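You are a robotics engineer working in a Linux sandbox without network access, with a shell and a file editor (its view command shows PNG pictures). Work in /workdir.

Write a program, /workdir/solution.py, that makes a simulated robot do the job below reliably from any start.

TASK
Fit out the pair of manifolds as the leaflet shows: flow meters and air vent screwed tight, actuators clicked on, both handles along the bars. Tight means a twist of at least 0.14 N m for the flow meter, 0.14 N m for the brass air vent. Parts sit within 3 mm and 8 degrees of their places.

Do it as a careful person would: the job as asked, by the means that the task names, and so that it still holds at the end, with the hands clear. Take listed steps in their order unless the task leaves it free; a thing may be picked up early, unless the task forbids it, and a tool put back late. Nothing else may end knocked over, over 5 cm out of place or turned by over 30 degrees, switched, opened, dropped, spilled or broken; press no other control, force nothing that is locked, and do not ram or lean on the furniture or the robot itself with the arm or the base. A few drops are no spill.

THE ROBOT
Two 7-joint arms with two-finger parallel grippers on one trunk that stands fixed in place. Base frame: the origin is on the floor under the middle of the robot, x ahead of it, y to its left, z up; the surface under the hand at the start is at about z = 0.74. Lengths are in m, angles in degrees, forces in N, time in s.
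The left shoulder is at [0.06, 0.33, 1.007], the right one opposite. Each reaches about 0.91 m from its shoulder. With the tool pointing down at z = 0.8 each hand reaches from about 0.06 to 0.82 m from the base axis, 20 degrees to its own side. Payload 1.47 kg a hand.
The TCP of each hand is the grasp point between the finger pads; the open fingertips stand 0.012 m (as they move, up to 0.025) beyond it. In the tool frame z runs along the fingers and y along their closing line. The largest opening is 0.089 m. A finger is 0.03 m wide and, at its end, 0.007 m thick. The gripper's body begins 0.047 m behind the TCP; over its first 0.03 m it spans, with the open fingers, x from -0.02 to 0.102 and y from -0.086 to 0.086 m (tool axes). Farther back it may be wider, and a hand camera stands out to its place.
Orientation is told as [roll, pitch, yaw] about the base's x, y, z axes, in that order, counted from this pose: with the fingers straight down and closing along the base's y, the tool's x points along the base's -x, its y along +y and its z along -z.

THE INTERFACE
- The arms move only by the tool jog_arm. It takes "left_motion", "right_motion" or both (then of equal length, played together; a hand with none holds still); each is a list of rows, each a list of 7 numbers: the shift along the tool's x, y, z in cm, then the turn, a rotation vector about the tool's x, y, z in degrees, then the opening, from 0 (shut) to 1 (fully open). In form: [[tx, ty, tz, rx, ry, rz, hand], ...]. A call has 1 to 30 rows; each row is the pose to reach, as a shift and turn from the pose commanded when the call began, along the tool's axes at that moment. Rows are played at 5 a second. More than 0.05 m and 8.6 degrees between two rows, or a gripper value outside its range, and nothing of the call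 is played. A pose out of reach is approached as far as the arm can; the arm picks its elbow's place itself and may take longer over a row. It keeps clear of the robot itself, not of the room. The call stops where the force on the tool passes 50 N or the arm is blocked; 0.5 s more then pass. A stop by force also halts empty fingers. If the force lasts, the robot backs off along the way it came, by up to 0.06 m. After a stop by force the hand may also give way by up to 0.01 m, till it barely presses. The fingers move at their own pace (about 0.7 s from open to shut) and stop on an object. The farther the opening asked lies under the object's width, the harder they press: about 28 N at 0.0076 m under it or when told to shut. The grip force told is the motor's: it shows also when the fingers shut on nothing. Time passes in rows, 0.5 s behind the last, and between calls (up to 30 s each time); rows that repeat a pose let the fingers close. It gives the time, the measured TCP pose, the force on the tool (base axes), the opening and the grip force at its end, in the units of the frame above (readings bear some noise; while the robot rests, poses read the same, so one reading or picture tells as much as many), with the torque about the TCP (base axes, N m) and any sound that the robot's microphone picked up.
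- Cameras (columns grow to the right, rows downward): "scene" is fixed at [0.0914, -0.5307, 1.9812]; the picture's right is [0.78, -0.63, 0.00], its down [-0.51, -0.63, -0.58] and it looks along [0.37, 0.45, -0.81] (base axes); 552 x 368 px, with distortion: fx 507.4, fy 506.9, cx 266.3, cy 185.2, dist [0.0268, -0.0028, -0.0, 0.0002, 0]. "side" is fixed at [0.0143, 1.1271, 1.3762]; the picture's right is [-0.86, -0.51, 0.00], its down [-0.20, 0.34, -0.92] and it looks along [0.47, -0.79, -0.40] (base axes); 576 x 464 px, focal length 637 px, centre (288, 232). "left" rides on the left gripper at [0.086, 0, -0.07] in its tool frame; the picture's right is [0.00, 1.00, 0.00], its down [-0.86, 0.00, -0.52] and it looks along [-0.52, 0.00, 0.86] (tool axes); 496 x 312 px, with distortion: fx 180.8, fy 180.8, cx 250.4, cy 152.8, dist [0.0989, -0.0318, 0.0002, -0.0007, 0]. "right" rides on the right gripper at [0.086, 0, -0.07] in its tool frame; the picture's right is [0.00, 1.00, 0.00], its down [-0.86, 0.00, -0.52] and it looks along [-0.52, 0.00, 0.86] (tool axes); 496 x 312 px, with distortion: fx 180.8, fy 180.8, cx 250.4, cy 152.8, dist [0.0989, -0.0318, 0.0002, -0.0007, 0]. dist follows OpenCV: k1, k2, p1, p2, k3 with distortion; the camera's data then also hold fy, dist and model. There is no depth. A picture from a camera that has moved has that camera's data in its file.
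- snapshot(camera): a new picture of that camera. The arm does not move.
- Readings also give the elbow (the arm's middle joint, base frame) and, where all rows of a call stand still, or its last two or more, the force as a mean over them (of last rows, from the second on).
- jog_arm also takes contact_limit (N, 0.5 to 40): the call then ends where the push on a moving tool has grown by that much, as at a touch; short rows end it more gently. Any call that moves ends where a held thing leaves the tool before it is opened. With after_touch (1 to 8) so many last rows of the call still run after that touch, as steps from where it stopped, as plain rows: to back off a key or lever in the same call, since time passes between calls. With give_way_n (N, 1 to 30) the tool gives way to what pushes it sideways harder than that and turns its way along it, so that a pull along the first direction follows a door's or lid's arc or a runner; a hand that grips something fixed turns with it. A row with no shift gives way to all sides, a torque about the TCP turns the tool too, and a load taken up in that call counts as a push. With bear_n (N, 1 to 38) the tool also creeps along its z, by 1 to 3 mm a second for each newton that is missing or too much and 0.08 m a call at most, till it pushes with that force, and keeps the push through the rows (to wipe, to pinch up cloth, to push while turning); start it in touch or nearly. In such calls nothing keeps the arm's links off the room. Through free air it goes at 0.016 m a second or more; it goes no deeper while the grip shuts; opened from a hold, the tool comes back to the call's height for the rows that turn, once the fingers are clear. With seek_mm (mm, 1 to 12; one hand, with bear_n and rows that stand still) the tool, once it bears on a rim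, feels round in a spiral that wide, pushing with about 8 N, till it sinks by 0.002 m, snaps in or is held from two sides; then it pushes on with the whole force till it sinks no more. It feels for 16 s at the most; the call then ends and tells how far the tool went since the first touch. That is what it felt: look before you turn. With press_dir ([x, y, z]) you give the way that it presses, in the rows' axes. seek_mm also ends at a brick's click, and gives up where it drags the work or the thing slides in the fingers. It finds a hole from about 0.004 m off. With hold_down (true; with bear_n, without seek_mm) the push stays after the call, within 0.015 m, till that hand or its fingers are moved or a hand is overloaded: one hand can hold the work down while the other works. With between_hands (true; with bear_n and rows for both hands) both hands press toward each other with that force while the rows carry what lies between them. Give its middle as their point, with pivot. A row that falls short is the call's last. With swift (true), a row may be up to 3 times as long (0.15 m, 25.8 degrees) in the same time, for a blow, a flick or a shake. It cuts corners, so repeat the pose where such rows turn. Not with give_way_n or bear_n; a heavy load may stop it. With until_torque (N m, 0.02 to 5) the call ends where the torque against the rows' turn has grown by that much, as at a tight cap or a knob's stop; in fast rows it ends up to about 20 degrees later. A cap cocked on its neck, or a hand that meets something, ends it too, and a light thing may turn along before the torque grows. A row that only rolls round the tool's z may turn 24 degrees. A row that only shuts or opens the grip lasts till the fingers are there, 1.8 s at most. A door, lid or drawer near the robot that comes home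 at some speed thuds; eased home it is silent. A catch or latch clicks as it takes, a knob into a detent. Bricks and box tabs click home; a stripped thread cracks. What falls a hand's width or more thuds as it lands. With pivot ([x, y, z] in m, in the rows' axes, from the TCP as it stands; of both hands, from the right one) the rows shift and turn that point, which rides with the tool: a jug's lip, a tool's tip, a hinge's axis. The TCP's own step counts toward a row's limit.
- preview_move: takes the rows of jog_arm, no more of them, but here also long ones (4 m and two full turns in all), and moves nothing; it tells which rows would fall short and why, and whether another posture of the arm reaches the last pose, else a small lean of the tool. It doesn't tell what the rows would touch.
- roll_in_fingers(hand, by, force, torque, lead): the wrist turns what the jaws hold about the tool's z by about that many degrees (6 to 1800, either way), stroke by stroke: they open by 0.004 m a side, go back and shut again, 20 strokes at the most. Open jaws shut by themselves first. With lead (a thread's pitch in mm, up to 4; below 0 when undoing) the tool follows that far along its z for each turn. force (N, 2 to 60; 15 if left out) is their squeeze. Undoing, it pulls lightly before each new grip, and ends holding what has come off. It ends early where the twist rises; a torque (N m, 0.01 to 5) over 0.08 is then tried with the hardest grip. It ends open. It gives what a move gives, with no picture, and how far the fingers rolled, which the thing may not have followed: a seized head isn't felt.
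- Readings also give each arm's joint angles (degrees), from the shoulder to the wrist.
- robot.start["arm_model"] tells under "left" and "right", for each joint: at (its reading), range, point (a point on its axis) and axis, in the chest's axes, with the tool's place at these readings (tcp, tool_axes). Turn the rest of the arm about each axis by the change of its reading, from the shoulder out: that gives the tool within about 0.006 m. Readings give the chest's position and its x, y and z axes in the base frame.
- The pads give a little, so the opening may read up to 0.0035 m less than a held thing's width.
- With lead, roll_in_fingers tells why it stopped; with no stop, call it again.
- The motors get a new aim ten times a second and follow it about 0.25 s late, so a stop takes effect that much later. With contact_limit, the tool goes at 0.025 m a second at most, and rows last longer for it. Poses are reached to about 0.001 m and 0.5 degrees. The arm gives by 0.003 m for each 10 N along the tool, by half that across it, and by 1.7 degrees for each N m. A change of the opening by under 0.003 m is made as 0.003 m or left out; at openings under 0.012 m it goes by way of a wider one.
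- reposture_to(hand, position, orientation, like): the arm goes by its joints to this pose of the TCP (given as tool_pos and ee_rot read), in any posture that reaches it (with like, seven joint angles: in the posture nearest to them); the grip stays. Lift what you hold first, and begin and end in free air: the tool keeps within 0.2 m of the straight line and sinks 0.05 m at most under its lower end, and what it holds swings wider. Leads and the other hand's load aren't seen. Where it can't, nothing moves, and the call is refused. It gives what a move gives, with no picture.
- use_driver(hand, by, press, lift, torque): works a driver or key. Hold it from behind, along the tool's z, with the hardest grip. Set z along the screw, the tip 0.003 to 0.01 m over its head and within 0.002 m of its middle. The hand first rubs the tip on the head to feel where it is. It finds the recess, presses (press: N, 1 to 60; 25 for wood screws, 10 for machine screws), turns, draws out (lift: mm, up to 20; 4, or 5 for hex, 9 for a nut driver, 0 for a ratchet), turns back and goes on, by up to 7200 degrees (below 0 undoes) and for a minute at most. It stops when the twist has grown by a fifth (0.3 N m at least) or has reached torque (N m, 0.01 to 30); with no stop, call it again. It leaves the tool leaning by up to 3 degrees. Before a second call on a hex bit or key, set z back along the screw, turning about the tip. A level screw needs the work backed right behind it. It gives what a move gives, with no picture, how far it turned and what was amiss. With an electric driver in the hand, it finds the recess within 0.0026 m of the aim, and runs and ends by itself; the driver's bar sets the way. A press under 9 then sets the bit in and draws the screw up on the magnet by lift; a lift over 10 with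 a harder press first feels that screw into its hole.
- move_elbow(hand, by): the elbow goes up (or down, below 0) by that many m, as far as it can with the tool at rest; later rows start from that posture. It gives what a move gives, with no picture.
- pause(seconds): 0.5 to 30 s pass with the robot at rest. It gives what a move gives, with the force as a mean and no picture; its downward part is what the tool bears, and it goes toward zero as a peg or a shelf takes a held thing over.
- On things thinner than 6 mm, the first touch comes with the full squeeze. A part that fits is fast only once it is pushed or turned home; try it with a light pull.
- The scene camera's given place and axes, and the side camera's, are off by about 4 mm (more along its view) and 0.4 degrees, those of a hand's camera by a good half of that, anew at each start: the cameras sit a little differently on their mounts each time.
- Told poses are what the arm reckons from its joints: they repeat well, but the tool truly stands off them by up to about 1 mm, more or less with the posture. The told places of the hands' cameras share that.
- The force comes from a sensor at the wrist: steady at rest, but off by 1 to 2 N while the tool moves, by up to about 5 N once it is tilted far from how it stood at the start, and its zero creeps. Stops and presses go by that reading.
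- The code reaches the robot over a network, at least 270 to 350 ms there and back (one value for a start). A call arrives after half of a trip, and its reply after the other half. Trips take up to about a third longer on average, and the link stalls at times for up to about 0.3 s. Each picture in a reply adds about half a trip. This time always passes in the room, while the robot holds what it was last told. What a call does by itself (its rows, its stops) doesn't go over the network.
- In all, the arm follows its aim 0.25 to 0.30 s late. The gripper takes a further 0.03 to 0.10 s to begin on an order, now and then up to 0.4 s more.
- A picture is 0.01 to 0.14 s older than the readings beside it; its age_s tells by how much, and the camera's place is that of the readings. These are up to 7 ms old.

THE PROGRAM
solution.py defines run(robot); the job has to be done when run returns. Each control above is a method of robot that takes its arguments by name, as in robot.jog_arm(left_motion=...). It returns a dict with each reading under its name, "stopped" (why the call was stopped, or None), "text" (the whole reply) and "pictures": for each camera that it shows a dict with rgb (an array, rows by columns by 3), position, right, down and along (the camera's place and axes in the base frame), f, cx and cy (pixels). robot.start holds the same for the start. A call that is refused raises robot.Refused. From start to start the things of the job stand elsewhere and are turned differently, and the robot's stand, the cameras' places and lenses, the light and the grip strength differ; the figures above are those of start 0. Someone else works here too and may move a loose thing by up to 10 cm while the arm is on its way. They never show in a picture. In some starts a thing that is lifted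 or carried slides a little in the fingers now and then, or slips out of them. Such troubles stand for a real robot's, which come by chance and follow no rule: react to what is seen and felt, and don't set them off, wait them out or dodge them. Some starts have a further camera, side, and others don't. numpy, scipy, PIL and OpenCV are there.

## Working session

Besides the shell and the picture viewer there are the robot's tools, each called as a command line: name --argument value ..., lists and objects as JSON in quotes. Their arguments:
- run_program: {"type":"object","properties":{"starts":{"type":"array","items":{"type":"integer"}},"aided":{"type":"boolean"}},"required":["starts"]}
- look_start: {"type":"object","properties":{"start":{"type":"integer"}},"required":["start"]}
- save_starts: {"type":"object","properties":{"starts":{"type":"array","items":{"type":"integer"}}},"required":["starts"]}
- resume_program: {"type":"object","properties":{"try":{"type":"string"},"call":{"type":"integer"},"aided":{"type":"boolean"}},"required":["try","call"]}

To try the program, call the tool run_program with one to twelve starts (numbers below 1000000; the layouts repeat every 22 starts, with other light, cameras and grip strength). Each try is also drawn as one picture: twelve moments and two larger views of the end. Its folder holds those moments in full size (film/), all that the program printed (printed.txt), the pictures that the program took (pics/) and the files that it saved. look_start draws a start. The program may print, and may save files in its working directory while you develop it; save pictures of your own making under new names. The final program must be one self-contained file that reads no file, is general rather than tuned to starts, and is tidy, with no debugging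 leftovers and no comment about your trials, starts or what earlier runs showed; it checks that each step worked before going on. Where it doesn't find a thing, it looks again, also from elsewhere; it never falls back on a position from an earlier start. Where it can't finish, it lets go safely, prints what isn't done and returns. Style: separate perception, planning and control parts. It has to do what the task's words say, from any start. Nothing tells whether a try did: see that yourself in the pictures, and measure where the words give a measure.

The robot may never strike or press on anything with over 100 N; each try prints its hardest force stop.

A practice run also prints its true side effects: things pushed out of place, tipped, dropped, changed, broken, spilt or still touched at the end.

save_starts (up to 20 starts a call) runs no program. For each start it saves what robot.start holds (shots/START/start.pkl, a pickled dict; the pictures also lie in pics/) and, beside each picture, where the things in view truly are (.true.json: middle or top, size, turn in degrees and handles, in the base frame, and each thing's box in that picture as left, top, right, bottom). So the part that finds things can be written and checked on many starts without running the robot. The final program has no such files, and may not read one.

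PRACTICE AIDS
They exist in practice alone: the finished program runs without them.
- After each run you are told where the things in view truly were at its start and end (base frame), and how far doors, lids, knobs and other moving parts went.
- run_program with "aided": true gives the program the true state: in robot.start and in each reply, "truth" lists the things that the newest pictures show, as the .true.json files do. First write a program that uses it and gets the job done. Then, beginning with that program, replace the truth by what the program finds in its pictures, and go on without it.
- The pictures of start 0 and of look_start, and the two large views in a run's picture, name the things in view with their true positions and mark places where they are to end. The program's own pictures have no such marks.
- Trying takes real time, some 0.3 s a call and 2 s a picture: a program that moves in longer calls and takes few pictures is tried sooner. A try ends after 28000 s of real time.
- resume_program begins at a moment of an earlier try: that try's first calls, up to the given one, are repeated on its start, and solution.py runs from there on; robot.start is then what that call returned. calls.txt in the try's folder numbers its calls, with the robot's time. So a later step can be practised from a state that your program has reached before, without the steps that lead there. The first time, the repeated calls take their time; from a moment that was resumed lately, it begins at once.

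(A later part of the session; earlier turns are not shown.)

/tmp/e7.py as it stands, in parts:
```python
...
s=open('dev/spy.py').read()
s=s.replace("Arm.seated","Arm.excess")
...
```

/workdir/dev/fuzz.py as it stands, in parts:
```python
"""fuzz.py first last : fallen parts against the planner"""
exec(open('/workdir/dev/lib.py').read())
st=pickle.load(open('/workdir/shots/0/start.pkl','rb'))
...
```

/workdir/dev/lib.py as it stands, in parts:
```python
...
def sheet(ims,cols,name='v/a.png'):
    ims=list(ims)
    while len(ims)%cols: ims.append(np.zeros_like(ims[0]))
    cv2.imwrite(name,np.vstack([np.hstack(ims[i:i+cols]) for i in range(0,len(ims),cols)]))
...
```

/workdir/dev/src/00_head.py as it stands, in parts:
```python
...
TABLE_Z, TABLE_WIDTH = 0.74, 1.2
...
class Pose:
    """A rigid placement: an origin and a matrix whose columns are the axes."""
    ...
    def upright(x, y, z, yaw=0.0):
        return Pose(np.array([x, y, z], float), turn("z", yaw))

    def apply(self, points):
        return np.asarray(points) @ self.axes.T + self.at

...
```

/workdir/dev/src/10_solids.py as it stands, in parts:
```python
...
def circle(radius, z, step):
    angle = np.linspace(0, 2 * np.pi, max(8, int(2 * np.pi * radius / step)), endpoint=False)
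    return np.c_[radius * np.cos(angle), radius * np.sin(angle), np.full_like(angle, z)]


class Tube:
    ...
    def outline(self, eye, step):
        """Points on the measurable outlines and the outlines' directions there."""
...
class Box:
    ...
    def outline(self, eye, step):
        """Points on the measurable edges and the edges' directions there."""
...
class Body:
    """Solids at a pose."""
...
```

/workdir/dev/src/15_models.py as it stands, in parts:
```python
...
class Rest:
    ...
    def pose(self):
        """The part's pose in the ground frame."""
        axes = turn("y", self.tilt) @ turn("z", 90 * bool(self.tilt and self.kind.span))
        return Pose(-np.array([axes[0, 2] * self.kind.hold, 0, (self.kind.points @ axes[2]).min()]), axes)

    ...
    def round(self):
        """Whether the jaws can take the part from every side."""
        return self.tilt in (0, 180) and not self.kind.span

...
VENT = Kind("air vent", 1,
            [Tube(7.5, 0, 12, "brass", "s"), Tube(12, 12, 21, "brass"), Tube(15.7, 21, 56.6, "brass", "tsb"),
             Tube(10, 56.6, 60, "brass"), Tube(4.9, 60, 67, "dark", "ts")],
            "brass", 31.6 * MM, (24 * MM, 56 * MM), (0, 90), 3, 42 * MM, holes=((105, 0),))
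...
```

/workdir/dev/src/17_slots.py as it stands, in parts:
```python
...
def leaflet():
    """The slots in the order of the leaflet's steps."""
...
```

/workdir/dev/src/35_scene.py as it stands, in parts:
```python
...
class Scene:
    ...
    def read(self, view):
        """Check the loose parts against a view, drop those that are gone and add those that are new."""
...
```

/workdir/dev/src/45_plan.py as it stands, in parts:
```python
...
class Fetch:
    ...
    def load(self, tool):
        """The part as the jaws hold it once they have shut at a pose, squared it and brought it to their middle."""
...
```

```bash
cd /workdir && ls runs/034_start81/pics | tail -12; ls runs/034_start81/pics | wc -l; cat dev/lib.py | head -80; cat runs/034_start81/pics/$(ls runs/034_start81/pics | grep json | tail -1)
```

```text
897_left.json
897_left.png
901_left.json
901_left.png
904_left.json
904_left.png
907_left.json
907_left.png
912_left.json
912_left.png
917_left.json
917_left.png
304
import sys,pickle,glob,time,os
exec(''.join(open(f).read() for f in sorted(glob.glob('/workdir/dev/src/*.py'))))
def tool_of(r,h): return Pose(np.array(r[h+'_tool_pos']),Rotation.from_euler('xyz',r[h+'_ee_rot'],degrees=True).as_matrix()@TOOL_DOWN)
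def survey(start):
    data,o=pickle.load(open(glob.glob(f'/workdir/runs/01[23]_start{start}/survey.pkl')[0],'rb'))
    C={'left':Calibration(),'right':Calibration()}
    V={'left':[],'right':[]}; truth={}
    for h,p,r in data:
        V[h].append(View(p,0.0887,C[h]))
        for t in r['truth']: truth[(t['name'],tuple(t['centre']))]=t
    for h in V: C[h].table=table_colour(V[h][:1])
    f=f'/tmp/cal{start}.pkl'; M=None
    if os.path.exists(f):
        at,ax,C['left'].mount,C['right'].mount=pickle.load(open(f,'rb')); M=Pose(at,ax)
    return V,list(truth.values()),M
def draw(v,bodies,sc=3,all_edges=False,col=(0,255,0)):
    im=cv2.resize((255*(v.image/255)**0.75).astype(np.uint8)[...,::-1],None,fx=sc,fy=sc,interpolation=cv2.INTER_CUBIC)
    for b in bodies:
        if all_edges:
            import copy
            S=[copy.copy(s) for s in b.solids]
            for s in S: s.edges='tsb' if isinstance(s,Tube) else 'a'
            b=Body(S,b.pose)
        p,_=b.outline(v.eye,max(0.001,2*v.pixel_size(b.pose.at))); p=b.pose.apply(p); p=p[v.inside(v.project(p))]
        for q in (v.project(p)+0.5)*sc-0.5: cv2.circle(im,(int(round(q[0])),int(round(q[1]))),1,col,-1)
    return im
KN=lambda:{'red lock ring':RING,'flow meter':FLOW_METER,'valve actuator':ACTUATOR,'red thermometer':RED_THERMOMETER,'blue thermometer':BLUE_THERMOMETER,'red butterfly handle':RED_HANDLE,'blue butterfly handle':BLUE_HANDLE}
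def true_parts(T):
    K=KN()
    P=[(K[t['name']],Pose.upright(*t['centre'][:2],t['foot_top_z'][0],t['yaw'])) for t in T if t['name'] in K]
    b=np.array([t['centre'] for t in T if t['name']=='blue thermometer'][0]); r=np.array([t['centre'] for t in T if t['name']=='red thermometer'][0])
    fm=np.mean([t['centre'] for t in T if t['name']=='flow meter'],0)
    RP=Pose.upright(*((b+r)/2)[:2],TABLE_Z,bearing((b+r)/2-fm))
    P.append((VENT,RP@Pose.upright(0.07,0,0.0105)))
    return P,RP@Pose.upright(-0.035,0,0)
def crop(v,point,half,bodies=(),size=300,all_edges=False):
    c=v.project(point); r=half/v.pixel_size(point); sc=size/(2*r)
    A=np.array([[sc,0,size/2-sc*c[0]],[0,sc,size/2-sc*c[1]]])
    im=cv2.warpAffine((255*(v.image/255)**0.75).astype(np.uint8)[...,::-1],A,(size,size),flags=cv2.INTER_CUBIC)
    import copy
    for b in bodies:
        if all_edges:
            S=[copy.copy(s) for s in b.solids]
            for s in S: s.edges=('tsbi' if s.bore else 'tsb') if isinstance(s,Tube) else 'a'
            b=Body(S,b.pose)
        p,_=b.outline(v.eye,0.002); p=b.pose.apply(p)
        for q in v.project(p)*sc+A[:,2]: cv2.circle(im,(int(round(q[0])),int(round(q[1]))),1,(0,255,0),-1)
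    return im
def sheet(ims,cols,name='v/a.png'):
    ims=list(ims)
    while len(ims)%cols: ims.append(np.zeros_like(ims[0]))
    cv2.imwrite(name,np.vstack([np.hstack(ims[i:i+cols]) for i in range(0,len(ims),cols)]))
exec(open('/workdir/dev/plain.py').read())
def records(folder,names=None):
    folder=f'/workdir/runs/{folder}'
    with open(folder+'/rec.pkl','rb') as f:
        while True:
            try: name,n,args,res,truth=pickle.load(f)
            except (EOFError,pickle.UnpicklingError): return
            if names is None or name in names: yield name,n,unplain(args,folder),unplain(res,folder),truth
def raw(folder,names=None,lo=0,hi=1e9):
    with open(f'/workdir/runs/{folder}/rec.pkl','rb') as f:
        while True:
            try: name,n,args,res,truth=pickle.load(f)
            except (EOFError,pickle.UnpicklingError): return
            if (names is None or name in names) and lo<=n<=hi: yield name,n,unplain(args,f'/workdir/runs/{folder}'),unplain(res,f'/workdir/runs/{folder}'),truth
{"position": [0.7054, 0.1008, 0.9819], "right": [-1.0, 0.0045, 0.0025], "down": [0.0052, 0.8573, 0.5148], "along": [0.0001, 0.5147, -0.8573], "f": 180.8, "cx": 250.4, "cy": 152.8, "fy": 180.8, "dist": [0.0989, -0.0318, 0.0002, -0.0007, 0], "model": "radial", "age_s": 0.107}
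```

```bash
cd /workdir && cat dev/src/60_job.py
```

```text
# ======================================================================
# The job
# ======================================================================

ATTEMPTS = 12
WOUND = 70
CLOSE = 0.22
SAG = 45 * MM
SLIDES = np.arange(5, -43, -2.5)
FIRST_LOOKS = ((0.56, 0.10, 15), (0.52, -0.05, 30), (0.52, 0.22, 0))
MANIFOLD_LOOKS = ((0, 25, 0.30), (-70, 0, 0.22), (0, 15, 0.21), (90, 0, 0.22))
RACK_LOOKS = tuple(product((0, 60, -60), ((-0.08, -0.36, 0), (0.06, -0.36, 0))))
CLOSE_LOOKS = ((-65, 0), (0, 28), (65, 0))
TABLE_SPOTS = ((0.72, -0.32), (0.55, -0.30), (0.75, 0.30), (0.76, 0.50), (0.55, 0.50), (0.52, 0.25))
MORE_SPOTS = ((0.45, 0.10), (0.42, 0.62), (0.70, 0.65), (0.85, 0.40), (0.66, 0.10),
              (0.42, -0.45), (0.68, -0.48), (0.85, -0.38), (0.45, -0.12), (0.66, -0.10))


class Job:
    """Works through the leaflet's steps, with one arm at a time."""

    def __init__(self, robot):
        self.link = Link(robot)
        self.arms = {hand: Arm(self.link, hand) for hand in ("right", "left")}
        self.slots = leaflet()
        self.scene = self.planner = self.busy = None

    # Getting about

    def use(self, hand, afresh=False):
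        """An empty arm in a plain posture, with the other one out of its way."""
        arm = self.arms[hand]
        if afresh or self.busy != hand or slant(arm.aim) > STEEP or np.abs(arm.joints[[2, 4]]).max() > WOUND:
            self.park()
        self.busy = hand
        return arm

    def park(self):
        """Bring the busy arm home; straight up and then by its joints if it cannot glide there."""
        if self.busy:
            arm = self.arms[self.busy]
            if self.attempt(self.travel, arm, arm.reach.home):
                arm.move(arm.reach.within(arm.aim.raised(arm.reach.home.at[2] - arm.aim.at[2])))
            arm.go_home()
            self.busy = None

    def travel(self, arm, goal, width=None, step=ROW_SHIFT):
        """Bring a hand over everything to a pose. The fingers narrow before the way and widen after it."""
        width = arm.width if width is None else width
        arm.width = min(arm.width, width)
        cloud = np.vstack([hand_cloud(arm.load.width), arm.load.points]) if arm.load else hand_cloud(arm.width)
        for corner in self.planner.route(arm.hand, arm.joints, arm.aim, goal, cloud):
            arm.move(corner, step)
        if width > arm.width:
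            arm.set_fingers(width)

    # Looking

    def find_manifold(self):
        """Find the manifold, and learn from it how each camera sits on its hand."""
        for arm in self.arms.values():
            arm.go_home()
        arm = self.use("right")
        for x, y, heading in FIRST_LOOKS:
            arm.move(Pose(np.array([x, -y, 1.04]), attitude(heading, 25)))
            views = [arm.look()]
            arm.calibration.table = table_colour(views)
            pose, score = spot_manifold(views[0])
            if score > 0.3:
                break
        else:
            raise Mishap("the manifold is not to be seen")
        self.scene = Scene(pose)
        self.planner = Planner(self.scene, {hand: arm.reach for hand, arm in self.arms.items()})
        for hand, arm in self.arms.items():
            side = arm.reach.side
            for aside, lean, distance in MANIFOLD_LOOKS[hand == "right":]:
                target = self.scene.manifold.apply([0, side * 0.05, 0.09])
                self.travel(self.use(hand), self.planner.viewpoint(hand, target, side * aside, lean, distance))
                views.append(arm.look())
                if arm.calibration.table is None:
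                    arm.calibration.table = table_colour(views[-1:])
            self.scene.manifold, share = calibrate(views, self.scene.manifold)
            if share < 0.3:
                raise Mishap("the manifold's outlines do not fit")
            self.planner = Planner(self.scene, self.planner.reaches)
            self.survey(spot for spot in TABLE_SPOTS if spot[1] * side > 0)
            for aside, spot in RACK_LOOKS * (hand == "right"):
                self.survey([self.scene.manifold.apply(spot)[:2]], aside, lambda: self.scene.rack)
        self.survey(MORE_SPOTS, enough=lambda: not self.scene.lacking())

    def look_at(self, target, aside, lean, distance):
        """A view of a point from the hand on its side; from where that hand is if it cannot get there."""
        arm = self.use("left" if target[1] > 0 else "right")
        try:
            self.travel(arm, self.planner.viewpoint(arm.hand, target, aside, lean, distance), OPEN)
        except Mishap as mishap:
            print(f"A look is left out: {mishap}")
        return arm.look()

    def review(self, view, aside=0):
        """Take in a view, and look from three sides at whatever in it may be a part that has gone astray."""
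        scene = self.scene
        scene.update(view)
        for place in scene.leads(view) if scene.upset else ():
            if scene.lacking() and all(np.linalg.norm(place - other) > 25 * MM for other in scene.checked):
                scene.locate([self.look_at(place, aside + more, lean, 0.19) for more, lean in CLOSE_LOOKS], place)

    def survey(self, spots, aside=0, enough=lambda: False):
        """Look at spots of the table from above, one after the other, until enough has been found."""
        for x, y in spots:
            if enough():
                return
            away = min(np.linalg.norm(arm.reach.shoulder[:2] - [x, y]) for arm in self.arms.values())
            lean = np.interp(away, (0.3, 0.48, 0.66, 0.85), (0, 28, 28, STEEP - 1))
            self.review(self.look_at(np.array([x, y, TABLE_Z]), aside, lean, 0.31), aside)

    def search(self, kind, place, asides=(0,)):
        """Look for the missing parts of a kind, standing or fallen: at a place, and then farther and farther off."""
        def found():
            return self.scene.missing(kind) <= 0

        place = tuple(place[:2])
        spots = sorted(TABLE_SPOTS + MORE_SPOTS,
                       key=lambda spot: (spot[1] * place[1] < 0, np.linalg.norm(np.subtract(spot, place))))
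        for aside in asides:
            self.scene.upset, self.scene.checked = True, []
            self.survey([place], aside, found)
            if not found():
                self.review(self.look_at(np.array([*place, TABLE_Z]), aside + 50, 0, 0.24), aside)
            self.survey(spots, aside, found)

    def find(self, slot):
        """The loose parts that will do for a slot; only the one that is on it, if one is. Look if none is known."""
        def known():
            return [part for part in self.scene.loose if part.kind is slot.kind]

        place = (self.scene.manifold @ slot.place).at
        if not known():
            self.search(slot.kind, place, (0, 40, -40))
        if not known():
            raise Impasse(f"no {slot.kind.name} is to be seen")
        return [part for part in known() if np.linalg.norm(part.pose.at - place) < 30 * MM] or known()

    def watch(self, arm):
        """Look at what an arm holds and allow for how far it has slid. Returns the view."""
        view, load = arm.look(), arm.load
        before = view.tool @ load.shown
        now = sight_height(view, Body(load.kind.solids, before), SLIDES, self.scene.bodies(), 0.15)
        if now is None:
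            raise Mishap(f"the {load.kind.name} is not seen where it was held")
        if abs(now.at[2] - before.at[2]) > 1.5 * MM:
            arm.load = load.moved(view.tool.axes.T @ UP * (now.at[2] - before.at[2]))
        return view

    # Taking a part

    def face(self, slot):
        """Bring a hand over what is to be taken next for a slot, once that has been looked at from close by.

        Strays go first, since they get harder to reach as the manifold fills.
        """
        for tries in range(ATTEMPTS):
            parts = self.find(slot)
            fetch = (self.planner.fetch(slot, [part for part in parts if part.stray])
                     or self.planner.fetch(slot, [part for part in parts if not part.stray]))
            if fetch is None:
                self.survey([part.pose.at[:2] for part in parts], (30, -30)[self.scene.looks % 2])
                raise Impasse(f"there is no way to take the {slot.kind.name}")
            arm, above = self.arms[fetch.hand], fetch.way()[-1]
            ready = self.busy == fetch.hand and abs(arm.width - fetch.opening) < MM and arm.aim.near(above, 12 * MM, 10)
            if tries and ready:
                return arm, fetch
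            try:
                self.travel(self.use(fetch.hand, fetch.grip.lean > STEEP), above, fetch.opening)
            except Mishap:
                self.planner.tried.append(fetch.tool)
                raise
            if tries and fetch.part.seen == self.scene.looks and fetch.part.range < CLOSE:
                return arm, fetch
            self.review(arm.look())
        raise Impasse(f"the {slot.kind.name} is not where it seems to be")

    def take(self, arm, fetch):
        """Pick up a part from above it. It may shift in the fingers only if it is just to be put down elsewhere."""
        way = fetch.way()[1:]
        self.planner.tried.append(fetch.tool)
        self.scene.loose.remove(fetch.part)
        try:
            arm.load = self.grasp(arm, fetch)
            if fetch.part.stray:
                arm.approach(way[0], HARDEST_PULL)
            self.withdraw(arm, way)
        except Mishap as mishap:
            if fetch.slot or not isinstance(mishap, Shifted):
                self.put_back(arm, fetch)
                raise
            self.withdraw(arm, way)

    def grasp(self, arm, fetch):
        """Go down to a part and shut the fingers on it. Returns it as their load."""
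        part, way, others = fetch.part, fetch.way(), self.scene.bodies()
        arm.move(way[-1])
        for pose in way[-2::-1]:
            arm.approach(pose)
        if fetch.slot is None:
            arm.set_fingers(0)
            if arm.opening < 3 * MM:
                raise Mishap(f"the fingers have missed the {part.kind.name}")
            return replace(fetch.load(arm.tool), width=arm.opening)
        pose = sight_resting(arm.look(), part, others)
        if pose is None:
            raise Mishap(f"the {part.kind.name} is not between the fingers")
        part.pose = pose
        arm.move(fetch.tool)
        arm.set_fingers(0)
        load, view = fetch.load(arm.tool), arm.look()
        shown = sight_height(view, Body(part.kind.solids, arm.tool @ load.pose), (0,), others)
        if shown is None or not arm.holds(load.width):
            raise Mishap(f"the fingers have no proper hold of the {part.kind.name}")
        return replace(load, width=arm.opening, shown=view.tool.inverse() @ shown)

    def withdraw(self, arm, way):
        """Leave a place among things by those poses of a way that lie above the hand."""
        for pose in way:
            if pose.at[2] > arm.aim.at[2] + MM:
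                arm.move(pose, GENTLE)

    def put_back(self, arm, fetch):
        """Let what an arm holds down the way it came until it touches, let go and see where the part is."""
        way = fetch.way()
        try:
            for pose in way[::-1] if arm.load else ():
                if pose.at[2] < arm.aim.at[2] - MM and arm.feel(pose, TOUCH, 2.5 * MM):
                    break
        finally:
            arm.load = None
            arm.set_fingers(fetch.opening)
            self.withdraw(arm, way[1:])
        self.search(fetch.part.kind, fetch.part.pose.at)

    def bring_back(self, arm, fetch):
        """Carry a part that hangs low in the fingers gently back to where it came from."""
        arm.move(arm.reach.within(arm.aim.raised(SAG)), GENTLE)
        arm.load = arm.load.moved(arm.tool.axes.T @ UP * -SAG)
        self.travel(arm, arm.reach.within(fetch.way()[-1].raised(SAG)), step=GENTLE)
        self.put_back(arm, fetch)

    def set_down(self, arm):
        """Put what an arm holds on a free spot of the table."""
        tool, _ = self.planner.berthing(arm.hand, arm.load, self.planner.room())
        if tool is None:
            raise Mishap(f"there is no room to put the {arm.load.kind.name} down")
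        self.travel(arm, tool.raised(BERTH_HEIGHT))
        self.let_go(arm)

    def let_go(self, arm):
        """Lower what an arm holds until it touches or the fingers are down, let go and see how it comes to rest."""
        above, load = arm.aim, arm.load
        foot, tips = (above.apply(points)[:, 2].min() - TABLE_Z for points in (load.points, hand_cloud(load.width)))
        try:
            if not arm.feel(above.raised(15 * MM - min(foot, tips)), BUMP, 6 * MM):
                arm.feel(above.raised(2 * MM - tips))
        finally:
            arm.release()
            arm.play([arm.aim] * 5)
            arm.rise_to(above)
        self.search(load.kind, above.at)

    # Putting it in its place

    def seat(self, arm, fetch):
        """Put the part that an arm holds into its slot and let go of it. Returns the part as it is then seen."""
        slot = fetch.slot
        part = Part(slot.kind, (self.scene.manifold @ slot.place).raised(slot.rest))
        try:
            self.insert(arm, slot)
        except Shifted:
            self.bring_back(arm, fetch)
            raise
        except Lost as lost:
            if np.linalg.norm((lost.place - part.pose.at)[:2]) > 40 * MM:
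                raise
        self.scene.loose.append(part)
        view = arm.look()
        if part.kind.dial and facing(part, view) < 0.55:
            view = self.look_at(part.pose.at, 0, 15, 0.16)
        pose = sight_fitted(view, part, self.scene.bodies(part))
        if pose is None:
            self.scene.loose.remove(part)
            raise Lost(part.kind, part.pose.at, "is not seen in its place")
        part.pose = pose
        return part

    def insert(self, arm, slot):
        angle, _ = self.planner.seating(arm.hand, arm.load, slot, self.planner.room(slot.base and slot.base.part))
        if angle is None:
            raise Mishap(f"there is no room to fit the {slot.name}")
        turned = slot.place @ Pose.upright(0, 0, 0, angle)
        hover = (self.scene.manifold @ turned).raised(slot.top + HOVER) @ arm.load.pose.inverse()
        self.travel(arm, hover)
        try:
            rest = self.sink(arm, slot, turned, hover)
            if slot.fastening == "thread":
                arm.play(arc(arm.aim.raised(-MM), rest.at, 0, FIRST_TURN))
            arm.release()
        finally:
            arm.rise_to(hover)

    def sink(self, arm, slot, turned, hover):
        """Sight a slot and lower the held part until it is in or holds fast. Returns the part's pose there."""
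        for _ in range(3):
            arm.move(hover, GENTLE)
            view = self.watch(arm)
            manifold = sight_slot(view, self.scene, slot, Body(slot.kind.solids, view.tool @ arm.load.pose))
            rest = (manifold @ turned).raised(slot.rest)
            if arm.lower(rest, slot):
                if arm.excess(rest) > slot.leeway:
                    self.watch(arm)
                if arm.excess(rest) > slot.leeway:
                    arm.work_in(rest, slot)
                if arm.excess(rest) < slot.leeway or self.link.snapped or not arm.lift_off():
                    return rest
        raise Mishap(f"the {slot.name} does not go in")

    def screw(self, slot):
        hand, tool, sweep = self.planner.stance(slot, self.busy)
        arm, width = self.use(hand), slot.kind.width + PLAY
        self.travel(arm, tool.raised(0.045), width)
        axis = (sight_slot(arm.look(), self.scene, slot) @ slot.place).at
        tool = tool.moved(axis - (self.scene.manifold @ slot.place).at)
        arm.move(tool.raised(0.045))
        try:
            arm.approach(tool)
            arm.screw(tool, axis, sweep, slot.kind)
        finally:
            arm.set_fingers(width)
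            arm.rise_to(tool.raised(0.06))

    def click(self, slot):
        hand, tool = self.planner.pressing(slot.part, self.busy)
        arm = self.use(hand)
        self.travel(arm, tool.raised(HOVER), 0.0)
        arm.move(tool.raised(8 * MM))
        if arm.feel(tool.raised(-5 * MM)):
            arm.press()
        arm.rise_to(tool.raised(HOVER))
        if not self.link.snapped:
            raise Mishap(f"the {slot.name} did not click")

    def fill(self, slot):
        """Fetch, seat and fasten one part, going on from where an earlier attempt ended."""
        if slot.part is None:
            part = self.find(slot)[0]
            if not self.scene.sits(part, slot):
                arm, fetch = self.face(slot)
                self.take(arm, fetch)
                if fetch.slot is None:
                    return
                part = self.seat(arm, fetch)
            if not self.scene.sits(part, slot):
                raise Mishap(f"the {slot.name} does not sit right")
            slot.part, part.pose = part, (self.scene.manifold @ slot.place).raised(slot.rest)
            self.scene.loose.remove(part)
            self.scene.fitted.append(part)
        if slot.fastening == "thread":
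            self.screw(slot)
        if slot.fastening == "click" and not self.link.snapped:
            self.click(slot)
        slot.part.pose, slot.done = self.scene.manifold @ slot.place, True

    def attempt(self, step, *arguments):
        """Try a step. If it goes wrong, say so, look for what is lost and return the mishap."""
        try:
            step(*arguments)
        except Mishap as mishap:
            print(f"Trouble: {mishap}")
            if isinstance(mishap, Lost):
                self.attempt(self.search, mishap.kind, mishap.place)
            return mishap
        return None

    def empty_hands(self):
        """Put down what a hand still holds: on a free spot if that can be done, or else on what lies under it."""
        for arm, step in product(self.arms.values(), (self.set_down, self.set_down, self.let_go)):
            if arm.load:
                self.attempt(step, arm)

    def work(self):
        self.find_manifold()
        for slot in self.slots:
            patience, self.link.snapped, self.planner.tried = ATTEMPTS, False, []
            while patience > 0 and not slot.done and (slot.base is None or slot.base.done):
                patience -= ATTEMPTS / 2 if isinstance(self.attempt(self.fill, slot), Impasse) else 1
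                self.empty_hands()
        self.park()


def run(robot):
    job = Job(robot)
    job.attempt(job.work)
    undone = [slot.name for slot in job.slots if not slot.done]
    print("Not done: " + ", ".join(undone) if undone else "All parts are fitted.")
```

```bash
cd /workdir && cat > dev/ventcheck.py <<'E'
import sys,json,glob,cv2,numpy as np
# crop the vent from the last hand pictures that see it from close by, with the model's outline at its seated place
exec(open('/workdir/dev/lib.py').read())
run=sys.argv[1]; M=json.loads(sys.argv[2])
slot=[s for s in leaflet() if s.kind is VENT][0]
ims=[]
for start,(x,y) in M.items():
    man=Pose.upright(x,y,TABLE_Z); pose=man@slot.place
    mid=pose.apply(VENT.centre)
    best=[]
    fs=sorted(glob.glob(f'runs/{run}_start{start}/pics/*.json'),key=lambda f:int(f.split('/')[-1].split('_')[0]))
    for f in fs[len(fs)//2:]:
        d=json.load(open(f))
        if 'left' not in f and 'right' not in f: continue
        R=np.array([d['right'],d['down'],d['along']]); p=R@(mid-np.array(d['position']))
        if p[2]<0.03: continue
        uv=cv2.projectPoints(p[None],np.zeros(3),np.zeros(3),np.array([[d['f'],0,d['cx']],[0,d.get('fy',d['f']),d['cy']],[0,0,1]]),np.array(d['dist'],float))[0].ravel()
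        if not(25<uv[0]<470 and 25<uv[1]<280) or np.hypot(p[0],p[1])/p[2]>1.5: continue
        best.append((np.linalg.norm(p),f,uv,p[2],d))
    best.sort(key=lambda b:b[0])
    for _,f,uv,z,d in best[:2]:
        im=cv2.imread(f[:-5]+'.png'); r=0.05*d['f']/z; size=260; sc=size/2/r
        A=np.array([[sc,0,size/2-sc*uv[0]],[0,sc,size/2-sc*uv[1]]])
        c=cv2.warpAffine((255*(im/255)**0.75).astype(np.uint8),A,(size,size),flags=cv2.INTER_CUBIC)
        R=np.array([d['right'],d['down'],d['along']]); b=Body(VENT.solids,pose); eye=np.array(d['position'])
        pts,_=b.outline(eye,0.004); pts=(pose.apply(pts)-eye)@R.T
        q=cv2.projectPoints(pts,np.zeros(3),np.zeros(3),np.array([[d['f'],0,d['cx']],[0,d.get('fy',d['f']),d['cy']],[0,0,1]]),np.array(d['dist'],float))[0].reshape(-1,2)
        for u in q*sc+A[:,2]: cv2.circle(c,(int(round(u[0])),int(round(u[1]))),1,(0,255,0),-1)
        cv2.putText(c,f"{start} {f.split('/')[-1][:-5]}",(3,14),0,0.45,(255,255,0),1)
        ims.append(c)
sheet(ims,6)
E
python dev/ventcheck.py 034 '{"100":[0.605,-0.025],"101":[0.605,0.175],"80":[0.655,0.125],"81":[0.655,0.025],"82":[0.655,0.025],"83":[0.655,0.025],"84":[0.605,-0.025],"85":[0.655,0.025],"86":[0.655,0.025],"87":[0.655,0.025],"88":[0.655,0.025],"89":[0.655,0.025]}'
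```

```text
(no output)
```

View /workdir/v/a.png

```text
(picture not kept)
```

```bash
cd /workdir && cat dev/src/50_arm.py; cat dev/src/17_slots.py
```

```text
# ======================================================================
# Control
# ======================================================================

TOUCH, BUMP, HARDEST_PULL, HARDEST_PUSH = 3.0, 7.0, 15.0, 45.0
PUSH_GIVE, SIDE_GIVE = 0.55 * MM, 0.25 * MM
HEADROOM, GENTLE = 10 * MM, 12 * MM
RUN_DOWN, SNUG = 0.13, 0.21
MOST_TURN = 2200


class Shifted(Mishap):
    """A part has moved in the fingers, which still hold it."""


class Lost(Mishap):
    """A part has gone astray at a place."""

    def __init__(self, kind, place, how):
        super().__init__(f"the {kind.name} {how}")
        self.kind, self.place = kind, place


class Link:
    """The robot's controls, its newest readings and whether it has heard something snap."""

    def __init__(self, robot):
        self.robot, self.readings, self.snapped = robot, dict(robot.start), False

    def call(self, control, **arguments):
        try:
            reply = getattr(self.robot, control)(**arguments)
        except self.robot.Refused as refusal:
            raise Mishap(f"{control} was refused: {refusal}") from refusal
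        self.readings.update(reply)
        self.snapped |= any(line.startswith("heard") and "snap" in line for line in reply["text"].splitlines())
        return reply


class Arm:
    """One arm with its gripper and its camera.

    aim and width are the pose and the opening last asked of it, and load is what it holds.
    """

    def __init__(self, link, hand):
        self.link, self.hand = link, hand
        chest = Pose(np.array(link.readings["chest position"]), squared(link.readings["chest axes"]))
        self.reach = Reach(link.readings["arm_model"][hand], chest)
        self.calibration = Calibration()
        self.aim, self.width, self.load = self.tool, OPEN, None

    def reading(self, name):
        return np.array(self.link.readings[f"{self.hand}_{name}"], float)

    @property
    def tool(self):
        axes = Rotation.from_euler("xyz", self.reading("ee_rot"), degrees=True).as_matrix() @ TOOL_DOWN
        return Pose(self.reading("tool_pos"), axes)

    @property
    def joints(self):
        return self.reading("joint angles")

    @property
    def opening(self):
        return float(self.reading("opening"))

    @property
    def force(self):
        return self.reading("ft_force")

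    def twist(self, axis):
        """The torque against a clockwise turn about the vertical through a point."""
        return (self.reading("wrist_torque") + np.cross(self.tool.at - axis, self.force))[2]

    def holds(self, width):
        return -3 * MM < self.opening - width < 4.5 * MM

    def look(self):
        picture = self.link.call("snapshot", camera=self.hand)["pictures"][self.hand]
        return View(picture, self.opening, self.calibration)

    def go_home(self):
        self.link.call("reposture_to", hand=self.hand, position=self.reach.home.at.tolist(), orientation=[0, 0, 180],
                       like=HOME_JOINTS)
        self.aim = self.tool

    def play(self, poses, widths=None, **options):
        """Go through poses and openings in one call. Returns why it stopped early, if it did."""
        widths = widths or [self.width] * len(poses)
        start, steps = self.aim, [self.aim.inverse() @ pose for pose in poses]
        rows = [np.r_[step.at * 100, turn_vector(step.axes), min(width / OPEN, 1)].tolist()
                for step, width in zip(steps, widths)]
        stopped = self.link.call("jog_arm", **{f"{self.hand}_motion": rows}, **options)["stopped"]
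        self.aim, self.width = self.tool if stopped else poses[-1], widths[-1]
        if stopped and "row's line" in stopped:
            line = poses[-1].at - start.at
            share = (self.tool.at - start.at) @ line / (line @ line + 1e-12)
            self.aim = Pose(start.at + share * line, poses[-1].axes)
        if self.load and (abs(self.opening - self.load.width) > 5 * MM or "left the tool" in (stopped or "")):
            self.check_load()
        return stopped

    def check_load(self):
        """Let the fingers settle on what is left of a hold that has changed, and report it."""
        load, self.load = self.load, None
        self.play([self.aim] * 4)
        if self.opening < 3 * MM:
            raise Lost(load.kind, self.tool.apply(load.pose.at), "slipped out of the fingers")
        self.load = replace(load, width=self.opening)
        raise Shifted(f"the {load.kind.name} has shifted in the fingers")

    def glide(self, goal, step, **options):
        """Go straight to a pose. Returns why it stopped early, if it did."""
        poses = self.reach.glide(self.aim, goal, step)
        for first in range(0, len(poses), 25):
            if stopped := self.play(poses[first:first + 25], **options):
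                return stopped
        return None

    def arrived(self):
        """Whether the tool is at its aim. The aim is drawn toward the tool, all the way if it is far off."""
        shift, rotation = self.tool.at - self.aim.at, turn_vector(self.tool.axes @ self.aim.axes.T)
        near = np.linalg.norm(shift) < 2.2 * MM and np.linalg.norm(rotation) < 1.5
        share = 0.25 if near else 1.0
        self.aim = Pose(self.aim.at + share * shift, turn_about(share * rotation) @ self.aim.axes)
        return near

    def move(self, goal, step=ROW_SHIFT):
        """Go to a pose through free air; if that fails, go back."""
        start, idle = self.aim, np.linalg.norm(self.force)
        for _ in range(3):
            stopped = self.glide(goal, step)
            if not stopped and self.arrived():
                return
            if stopped or np.linalg.norm(self.force) > idle + BUMP:
                break
        self.glide(start, step / 2)
        self.arrived()
        raise Mishap(f"the {self.hand} arm {stopped or 'does not reach its goal'}")

    def rise_to(self, pose):
        """Go straight up to the height of a pose."""
        if pose.at[2] > self.aim.at[2]:
            self.move(self.aim.raised(pose.at[2] - self.aim.at[2]), GENTLE)

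    def feel(self, goal, limit=TOUCH, step=1.25 * MM):
        """Go slowly toward a pose. True if a touch ended the move."""
        if np.linalg.norm(turn_vector(goal.axes @ self.aim.axes.T)) > 0.5:
            self.play([Pose(self.aim.at, goal.axes)])
        return bool(self.glide(goal, step, contact_limit=limit))

    def approach(self, goal, limit=BUMP):
        """Go slowly to a pose among things, none of which may be in the way."""
        if self.feel(goal, limit, 6 * MM):
            raise Mishap(f"the {self.hand} hand met something on its way")
        if not self.arrived():
            self.move(goal)

    def set_fingers(self, width):
        if self.play([self.aim], [width]):
            self.play([self.aim], [width])

    def release(self):
        self.load = None
        self.set_fingers(self.opening + PLAY)

    def excess(self, rest):
        """How far the load is above a pose."""
        return self.tool.apply(self.load.pose.at)[2] - rest.at[2]

    def lower(self, rest, slot):
        """Let the load down toward its rest in a slot until it touches. False if it meets nothing there."""
        seated = rest @ self.load.pose.inverse()
        self.move(seated.raised(slot.top - slot.rest + HEADROOM))
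        return self.feel(seated.raised(-5 * MM))

    def work_in(self, rest, slot):
        """Push a load that has caught on a rim toward its rest, and feel round for the way if it stays up."""
        self.feel(self.aim.raised(-self.excess(rest) - 5 * MM), slot.push)
        if self.excess(rest) > slot.leeway:
            self.play([self.aim] * 2, bear_n=slot.push, seek_mm=3.5, press_dir=(self.aim.axes.T @ -UP).tolist())
            self.aim = self.tool

    def lift_off(self):
        """Lift the load gently. False if it holds fast."""
        return not self.feel(self.aim.raised(15 * MM), HARDEST_PULL, 2.5 * MM)

    def press(self):
        """Push down ever harder, giving way to the sides, until something snaps; then come back."""
        start, idle = self.aim, self.force
        for _ in range(20):
            margin = HARDEST_PUSH - np.linalg.norm(self.force)
            shift = [*(self.force - idle)[:2] * SIDE_GIVE, -min(4 * MM, margin * PUSH_GIVE)]
            if self.link.snapped or margin < 1 or self.play([self.aim.moved(shift)]):
                break
        self.play(self.reach.glide(self.aim, start, 8 * MM))

    def regrip(self, start, axis, width):
        """Let go, swing back about the vertical through a point to a pose, and take hold. Returns the idle twist."""
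        back = [self.aim, *arc(start, axis, -turn_vector(self.aim.axes @ start.axes.T)[2], 0), start]
        if self.play(back, [width + PLAY] * len(back)):
            raise Mishap(f"the {self.hand} hand met something as it swung back")
        idle = self.twist(axis)
        self.set_fingers(0)
        if not self.holds(width):
            raise Mishap("the part is not between the fingers")
        return idle

    def snug(self, start, axis, sweep, idle):
        """Turn by small steps. True once the twist shows that the thread is tight."""
        angle, twists = 0, [0.0]
        while angle < sweep:
            step = min(3 if twists[-1] > SNUG / 3 else 7, sweep - angle)
            self.play(arc(start, axis, angle, angle + step))
            angle += step
            twists.append(self.twist(axis) - idle)
            if min(twists[-2:]) > SNUG or twists[-1] > SNUG + 0.1:
                return True
        return min(twists[-8:]) > SNUG - 0.04

    def screw(self, start, axis, sweep, kind):
        """Turn a part clockwise, stroke by stroke, until it is tight."""
        for _ in range(MOST_TURN // sweep):
            self.regrip(start, axis, kind.width)
            if self.play(arc(start, axis, 0, sweep), until_torque=RUN_DOWN):
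                if self.snug(start, axis, sweep, self.regrip(start, axis, kind.width)):
                    return
        raise Mishap(f"the {kind.name} does not come tight")


@dataclass(eq=False)
class Slot:
    """The place of one part on the manifold.

    place is the part's final pose in the manifold's frame. The heights count
    from there: at top its foot clears all that it has to pass over, and at
    rest it stops until it is fastened. Within leeway of that it is past every
    rim. push is the force in newtons with which it may feel its way in.
    """
    name: str
    kind: Kind
    place: Pose
    top: float
    rest: float = 0.0
    leeway: float = 4.5 * MM
    push: float = 8.0
    fastening: str = None
    base: "Slot" = None
    part: "Part" = None
    done: bool = False


def leaflet():
    """The slots in the order of the leaflet's steps."""
    def slot(name, kind, x, y, final, top, rest, yaw=0, **more):
        heights = ((height - final) * MM for height in (top, rest))
        return Slot(name, kind, Pose.upright(x * MM, y * MM, final * MM, yaw), *heights, **more)

    def port(name, kind, y):
        return slot(name, kind, FLOW_X, y, 94.7, PORT_TOP, 101.0, leeway=2.8 * MM, fastening="thread")

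    def sunk(kind, x, y, height, depth, yaw, **more):
        mouth = BAR_TOPS[x] + height
        return slot(kind.name, kind, x, y, mouth - depth, mouth, mouth - depth, yaw, **more)

    circuits = list(enumerate(CIRCUIT_YS, 1))
    meters = {n: port(f"flow meter {n}", FLOW_METER, y) for n, y in circuits}
    return [*meters.values(),
            port("air vent", VENT, VENT_Y),
            *(slot(f"lock ring {n}", RING, FLOW_X, y, 115.0, 163.7, 115.0, base=meters[n])
              for n, y in circuits[::-1]),
            *(slot(f"actuator {n}", ACTUATOR, RETURN_X, y, 83.0, 95.4, 84.5, leeway=2.8 * MM, fastening="click")
              for n, y in circuits[::-1]),
            sunk(BLUE_THERMOMETER, RETURN_X, POCKET_Y, POCKET_HEIGHT, 12.5, 0, push=4.0),
            sunk(RED_THERMOMETER, FLOW_X, POCKET_Y, POCKET_HEIGHT, 12.5, 0, push=4.0),
            sunk(BLUE_HANDLE, RETURN_X, STEM_Y, STEM_HEIGHT, 9.8, 90),
            sunk(RED_HANDLE, FLOW_X, STEM_Y, STEM_HEIGHT, 9.8, 90)]
```

```bash
cd /workdir && grep -n "" runs/034_start81/calls.txt | sed -n 395,560p | awk '{printf "%s %s %s | ", $1,$2,$4} NR%6==0{print ""}'; echo; ls runs/034_start81/pics | grep png | tr '\n' ' '
```

```text
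395:395 931.4 jog_arm | 396:396 932.9 jog_arm | 397:397 936.3 jog_arm | 398:398 940.8 jog_arm | 399:399 942.1 jog_arm | 400:400 945.6 jog_arm | 
401:401 949.7 jog_arm | 402:402 951.0 jog_arm | 403:403 953.2 jog_arm | 404:404 955.9 jog_arm | 405:405 957.1 jog_arm | 406:406 958.2 jog_arm | 
407:407 959.2 jog_arm | 408:408 960.3 jog_arm | 409:409 961.6 jog_arm | 410:410 963.6 jog_arm | 411:411 968.5 jog_arm | 412:412 970.4 jog_arm | 
413:413 971.6 reposture_to | 414:414 974.7 jog_arm | 415:415 976.0 jog_arm | 416:416 976.3 snapshot | 417:417 978.8 jog_arm | 418:418 983.4 jog_arm | 
419:419 983.7 snapshot | 420:420 985.0 jog_arm | 421:421 986.2 jog_arm | 422:422 986.5 snapshot | 423:423 989.2 jog_arm | 424:424 991.6 jog_arm | 
425:425 994.1 jog_arm | 426:426 995.2 jog_arm | 427:427 995.5 snapshot | 428:428 997.4 jog_arm | 429:429 1003.3 jog_arm | 430:430 1009.3 jog_arm | 
431:431 1010.6 jog_arm | 432:432 1013.0 jog_arm | 433:433 1013.3 snapshot | 434:434 1016.9 jog_arm | 435:435 1019.5 jog_arm | 436:436 1019.8 snapshot | 
437:437 1022.2 jog_arm | 438:438 1026.7 jog_arm | 439:439 1027.0 snapshot | 440:440 1028.2 jog_arm | 441:441 1029.7 jog_arm | 442:442 1030.0 snapshot | 
443:443 1032.7 jog_arm | 444:444 1034.1 jog_arm | 445:445 1037.3 jog_arm | 446:446 1038.4 jog_arm | 447:447 1038.7 snapshot | 448:448 1040.5 jog_arm | 
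449:449 1046.4 jog_arm | 450:450 1052.3 jog_arm | 451:451 1053.5 jog_arm | 452:452 1055.8 jog_arm | 453:453 1056.1 snapshot | 454:454 1062.7 jog_arm | 
455:455 1063.9 jog_arm | 456:456 1064.2 snapshot | 457:457 1069.5 jog_arm | 458:458 1071.6 jog_arm | 459:459 1071.9 snapshot | 460:460 1073.2 jog_arm | 
461:461 1075.0 jog_arm | 462:462 1075.3 snapshot | 463:463 1076.9 jog_arm | 464:464 1078.3 jog_arm | 465:465 1079.3 jog_arm | 466:466 1080.5 jog_arm | 
467:467 1081.6 jog_arm | 468:468 1081.9 snapshot | 469:469 1083.8 jog_arm | 470:470 1089.7 jog_arm | 471:471 1093.0 jog_arm | 472:472 1093.3 snapshot | 
473:473 1098.0 jog_arm | 474:474 1106.6 jog_arm | 475:475 1108.9 jog_arm | 476:476 1110.7 jog_arm | 477:477 1111.0 snapshot | 478:478 1113.1 jog_arm | 
479:479 1119.0 jog_arm | 480:480 1124.1 jog_arm | 481:481 1124.4 snapshot | 482:482 1127.6 jog_arm | 483:483 1134.9 jog_arm | 484:484 1137.1 jog_arm | 
485:485 1139.1 jog_arm | 486:486 1139.4 snapshot | 487:487 1141.3 jog_arm | 488:488 1147.2 jog_arm | 489:489 1149.6 jog_arm | 490:490 1149.9 snapshot | 
491:491 1156.1 jog_arm | 492:492 1161.2 jog_arm | 493:493 1163.5 jog_arm | 494:494 1165.3 jog_arm | 495:495 1168.1 jog_arm | 496:496 1172.0 jog_arm | 
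497:497 1175.0 jog_arm | 498:498 1176.2 jog_arm | 499:499 1178.1 jog_arm | 500:500 1180.6 jog_arm | 501:501 1182.2 jog_arm | 502:502 1183.7 jog_arm | 
503:503 1184.0 snapshot | 504:504 1187.5 jog_arm | 505:505 1187.8 snapshot | 506:506 1190.9 jog_arm | 507:507 1191.2 snapshot | 508:508 1194.3 jog_arm | 
509:509 1194.6 snapshot | 510:510 1199.0 jog_arm | 511:511 1202.3 jog_arm | 512:512 1203.5 reposture_to | 513:513 1207.2 jog_arm | 514:514 1208.3 jog_arm | 
515:515 1208.6 snapshot | 516:516 1211.3 jog_arm | 517:517 1215.8 jog_arm | 518:518 1216.1 snapshot | 519:519 1217.4 jog_arm | 520:520 1219.9 jog_arm | 
521:521 1224.2 jog_arm | 522:522 1225.4 reposture_to | 523:523 1229.4 jog_arm | 524:524 1229.7 snapshot | 525:525 1233.8 jog_arm | 526:526 1234.8 jog_arm | 
527:527 1235.2 snapshot | 528:528 1236.4 jog_arm | 529:529 1239.3 jog_arm | 530:530 1240.3 jog_arm | 531:531 1240.6 snapshot | 532:532 1241.9 jog_arm | 
533:533 1244.9 jog_arm | 534:534 1246.0 jog_arm | 535:535 1246.3 snapshot | 536:536 1250.9 jog_arm | 537:537 1254.0 jog_arm | 538:538 1255.3 reposture_to | 
539:539 1259.7 jog_arm | 540:540 1261.5 jog_arm | 541:541 1261.8 snapshot | 542:542 1264.5 jog_arm | 543:543 1269.1 jog_arm | 544:544 1269.4 snapshot | 
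545:545 1270.7 jog_arm | 546:546 1271.9 jog_arm | 547:547 1272.2 snapshot | 548:548 1276.9 jog_arm | 549:549 1279.6 jog_arm | 550:550 1280.7 jog_arm | 
551:551 1281.0 snapshot | 552:552 1282.8 jog_arm | 553:553 1288.7 jog_arm | 554:554 1291.8 jog_arm | 555:555 1292.1 snapshot | 556:556 1295.1 jog_arm | 
557:557 1299.5 jog_arm | 558:558 1300.7 jog_arm | 559:559 1303.1 jog_arm | 560:560 1303.5 snapshot | 
000_left.png 000_right.png 000_scene.png 000_side.png 008_right.png 011_right.png 013_right.png 016_right.png 019_right.png 021_right.png 028_left.png 030_left.png 033_left.png 036_left.png 038_left.png 041_left.png 044_left.png 046_left.png 051_right.png 055_right.png 059_right.png 065_right.png 072_right.png 080_left.png 142_right.png 145_right.png 148_right.png 154_right.png 161_right.png 169_left.png 224_right.png 228_right.png 231_right.png 238_right.png 240_right.png 242_right.png 245_right.png 247_right.png 249_right.png 252_right.png 255_right.png 261_right.png 264_right.png 269_right.png 274_right.png 324_right.png 327_right.png 330_right.png 335_right.png 341_right.png 346_right.png 397_right.png 400_right.png 403_right.png 408_right.png 414_right.png 417_right.png 471_left.png 475_left.png 478_left.png 483_left.png 489_left.png 492_left.png 495_left.png 498_left.png 504_left.png 510_left.png 513_left.png 516_left.png 519_left.png 525_left.png 530_left.png 535_left.png 539_left.png 544_left.png 548_left.png 562_left.png 564_left.png 566_left.png 568_left.png 574_right.png 577_right.png 584_left.png 587_left.png 591_left.png 595_left.png 601_right.png 604_right.png 607_right.png 611_right.png 616_right.png 621_right.png 625_left.png 628_left.png 631_left.png 636_left.png 642_left.png 647_left.png 654_left.png 657_left.png 664_left.png 668_left.png 673_left.png 678_left.png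 683_left.png 686_left.png 689_left.png 692_left.png 697_left.png 702_left.png 717_left.png 721_left.png 724_left.png 730_left.png 735_left.png 750_left.png 753_left.png 756_left.png 761_left.png 766_left.png 782_left.png 785_left.png 788_left.png 795_left.png 797_left.png 799_left.png 801_left.png 803_left.png 806_left.png 809_left.png 814_left.png 820_left.png 837_right.png 840_right.png 843_right.png 848_right.png 853_right.png 856_right.png 859_right.png 862_right.png 870_right.png 875_right.png 881_left.png 884_left.png 887_left.png 892_left.png 897_left.png 901_left.png 904_left.png 907_left.png 912_left.png 917_left.png 
```

```bash
cd /workdir && sed -n '/^FLOW_METER/,/^KINDS/p' dev/src/15_models.py; cat dev/src/38_closeups.py; cat dev/sh.sh; cat dev/build.py
```

```text
FLOW_METER = Kind("flow meter", 4,
                  [Tube(7.5, 0, 12, "brass"), Tube(14.2, 12, 19.5, "brass"), Tube(12.3, 19.5, 39, "dark", "ts"),
                   Tube(7.85, 39, 66.5, "clear", "ts"), Tube(6, 66.5, 69, None)],
                  "dark", 24.5 * MM, (20.5 * MM, 40 * MM), (0, 93), 3, 40 * MM,
                  holes=tuple(product((-100, -35), (-35, 35))))
VENT = Kind("air vent", 1,
            [Tube(7.5, 0, 12, "brass", "s"), Tube(12, 12, 21, "brass"), Tube(15.7, 21, 56.6, "brass", "tsb"),
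             Tube(10, 56.6, 60, "brass"), Tube(4.9, 60, 67, "dark", "ts")],
            "brass", 31.6 * MM, (24 * MM, 56 * MM), (0, 90), 3, 42 * MM, holes=((105, 0),))
RING = Kind("lock ring", 4, [Tube(16.6, 0, 14.5, "red", "tsbi", 12.6)],
            "red", 32.8 * MM, (0, 15 * MM), (0, 90), 45, 15 * MM)
ACTUATOR = Kind("actuator", 4,
                [Tube(18, 0, 17.2, None), Tube(21, 17.2, 47.8, "pale", "sb"), Tube(19, 47.8, 51, "pale"),
                 Tube(11, 48, 52.2, "blue", "t")],
                "blue", 41.5 * MM, (19 * MM, 47 * MM), (0, 90, 180), 18, 36 * MM, flank="pale")
BLUE_THERMOMETER, RED_THERMOMETER = thermometer("blue"), thermometer("red")
BLUE_HANDLE, RED_HANDLE = handle("blue"), handle("red")
KINDS = (FLOW_METER, VENT, RING, ACTUATOR, BLUE_THERMOMETER, RED_THERMOMETER, BLUE_HANDLE, RED_HANDLE)

def sight_resting(view, part, others):
    """The pose of a part that rests between the fingers, or None if the view shows that it is not there."""
    if not view.shows(part.body, others):
        return part.pose
    slack = (2, 2, 0.1, 0.3, 0.3, 0.01 if part.rest.round else 4)
    pose, share = refine([view], part.body, Pose(part.middle), slack, others, (4, 3, 2, 1.5))
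    return pose if share > 0.33 else None


def sight_height(view, body, shifts, others, play=0.5):
    """The pose of a body that is off by one of some heights and by some play to the sides; None if it is not there.

    The heights and the play are in millimetres.
    """
    if not view.shows(body, others):
        return body.pose
    across = turn("z", bearing(view.tool.axes[:, 1]))
    options = []
    for shift in shifts:
        guess = Body(body.solids, body.pose.raised(shift * MM))
        frame = Pose(guess.corners().mean(0), across)
        pose, share = refine([view], guess, frame, (play, play, 2, 2 * play, 0.01, 0.01), others)
        options.append((share - 0.08 * bool(shift) - 0.002 * abs(shift), pose))
    share, pose = max(options, key=lambda option: option[0])
    return pose if share > 0.3 else None


def sight_fitted(view, part, others):
    """The pose of a part that has been put in its place, where it may sit too high, or None if it is not there."""
    pose = sight_height(view, part.body, np.arange(-2.5, 23, 2.5), others)
    if pose is None or Sketch(view, others).judge(Part(part.kind, pose)).novelty < -0.1:
        return None
    return read_dial([view], Part(part.kind, pose))


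def sight_slot(view, scene, slot, *carried):
    """The manifold's pose as the outlines round one slot show it."""
    near = [s for s in MANIFOLD if np.linalg.norm(s.pose.at[:2] - slot.place.at[:2]) < 75 * MM and s.edges]
    hiding = [Body([s for s in MANIFOLD if s not in near], scene.manifold), *scene.bodies()[1:], *carried]
    frame = scene.manifold @ slot.place
    pose, share = refine([view], Body(near, scene.manifold), frame, (1, 1, 0.1, 0.01, 0.01, 0.1), hiding)
    return pose if share > 0.3 else scene.manifold
S () 
{ 
    awk -v a="$2" -v b="$3" '{ if (match($0,/#[0-9]+/)) n=substr($0,RSTART+1,RLENGTH-1)+0; if (n>=a && n<=b) print }' runs/$1/log.txt | cut -c1-${4:-170} | sed 's/stopped in row \([0-9]*\) ([a-z]* hand):/r\1/'
}
"""build.py final | dev [state.pkl] [only=a,b] [extra=file]"""
import sys,glob,base64
src=''.join(open(f).read() for f in sorted(glob.glob('/workdir/dev/src/*.py')))
if sys.argv[1]!='final':
    st=[a for a in sys.argv[2:] if a.endswith('.pkl')]; only=[a[5:].split(',') for a in sys.argv[2:] if a.startswith('only=')]
    src+=open('/workdir/dev/plain.py').read()
    src+='import base64\nRESUME = '+(f'_pk.loads(base64.b64decode({base64.b64encode(open(st[0],"rb").read())!r}))' if st else 'None')+f'\nONLY = {only[0] if only else None}\n'
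    src+=open('/workdir/dev/spy.py').read()
    for a in sys.argv[2:]:
        if a.startswith('extra='): src+=open(a[6:]).read()
open('/workdir/solution.py','w').write(src); compile(src,'solution.py','exec'); print(len(src.split('\n')),'lines')
```

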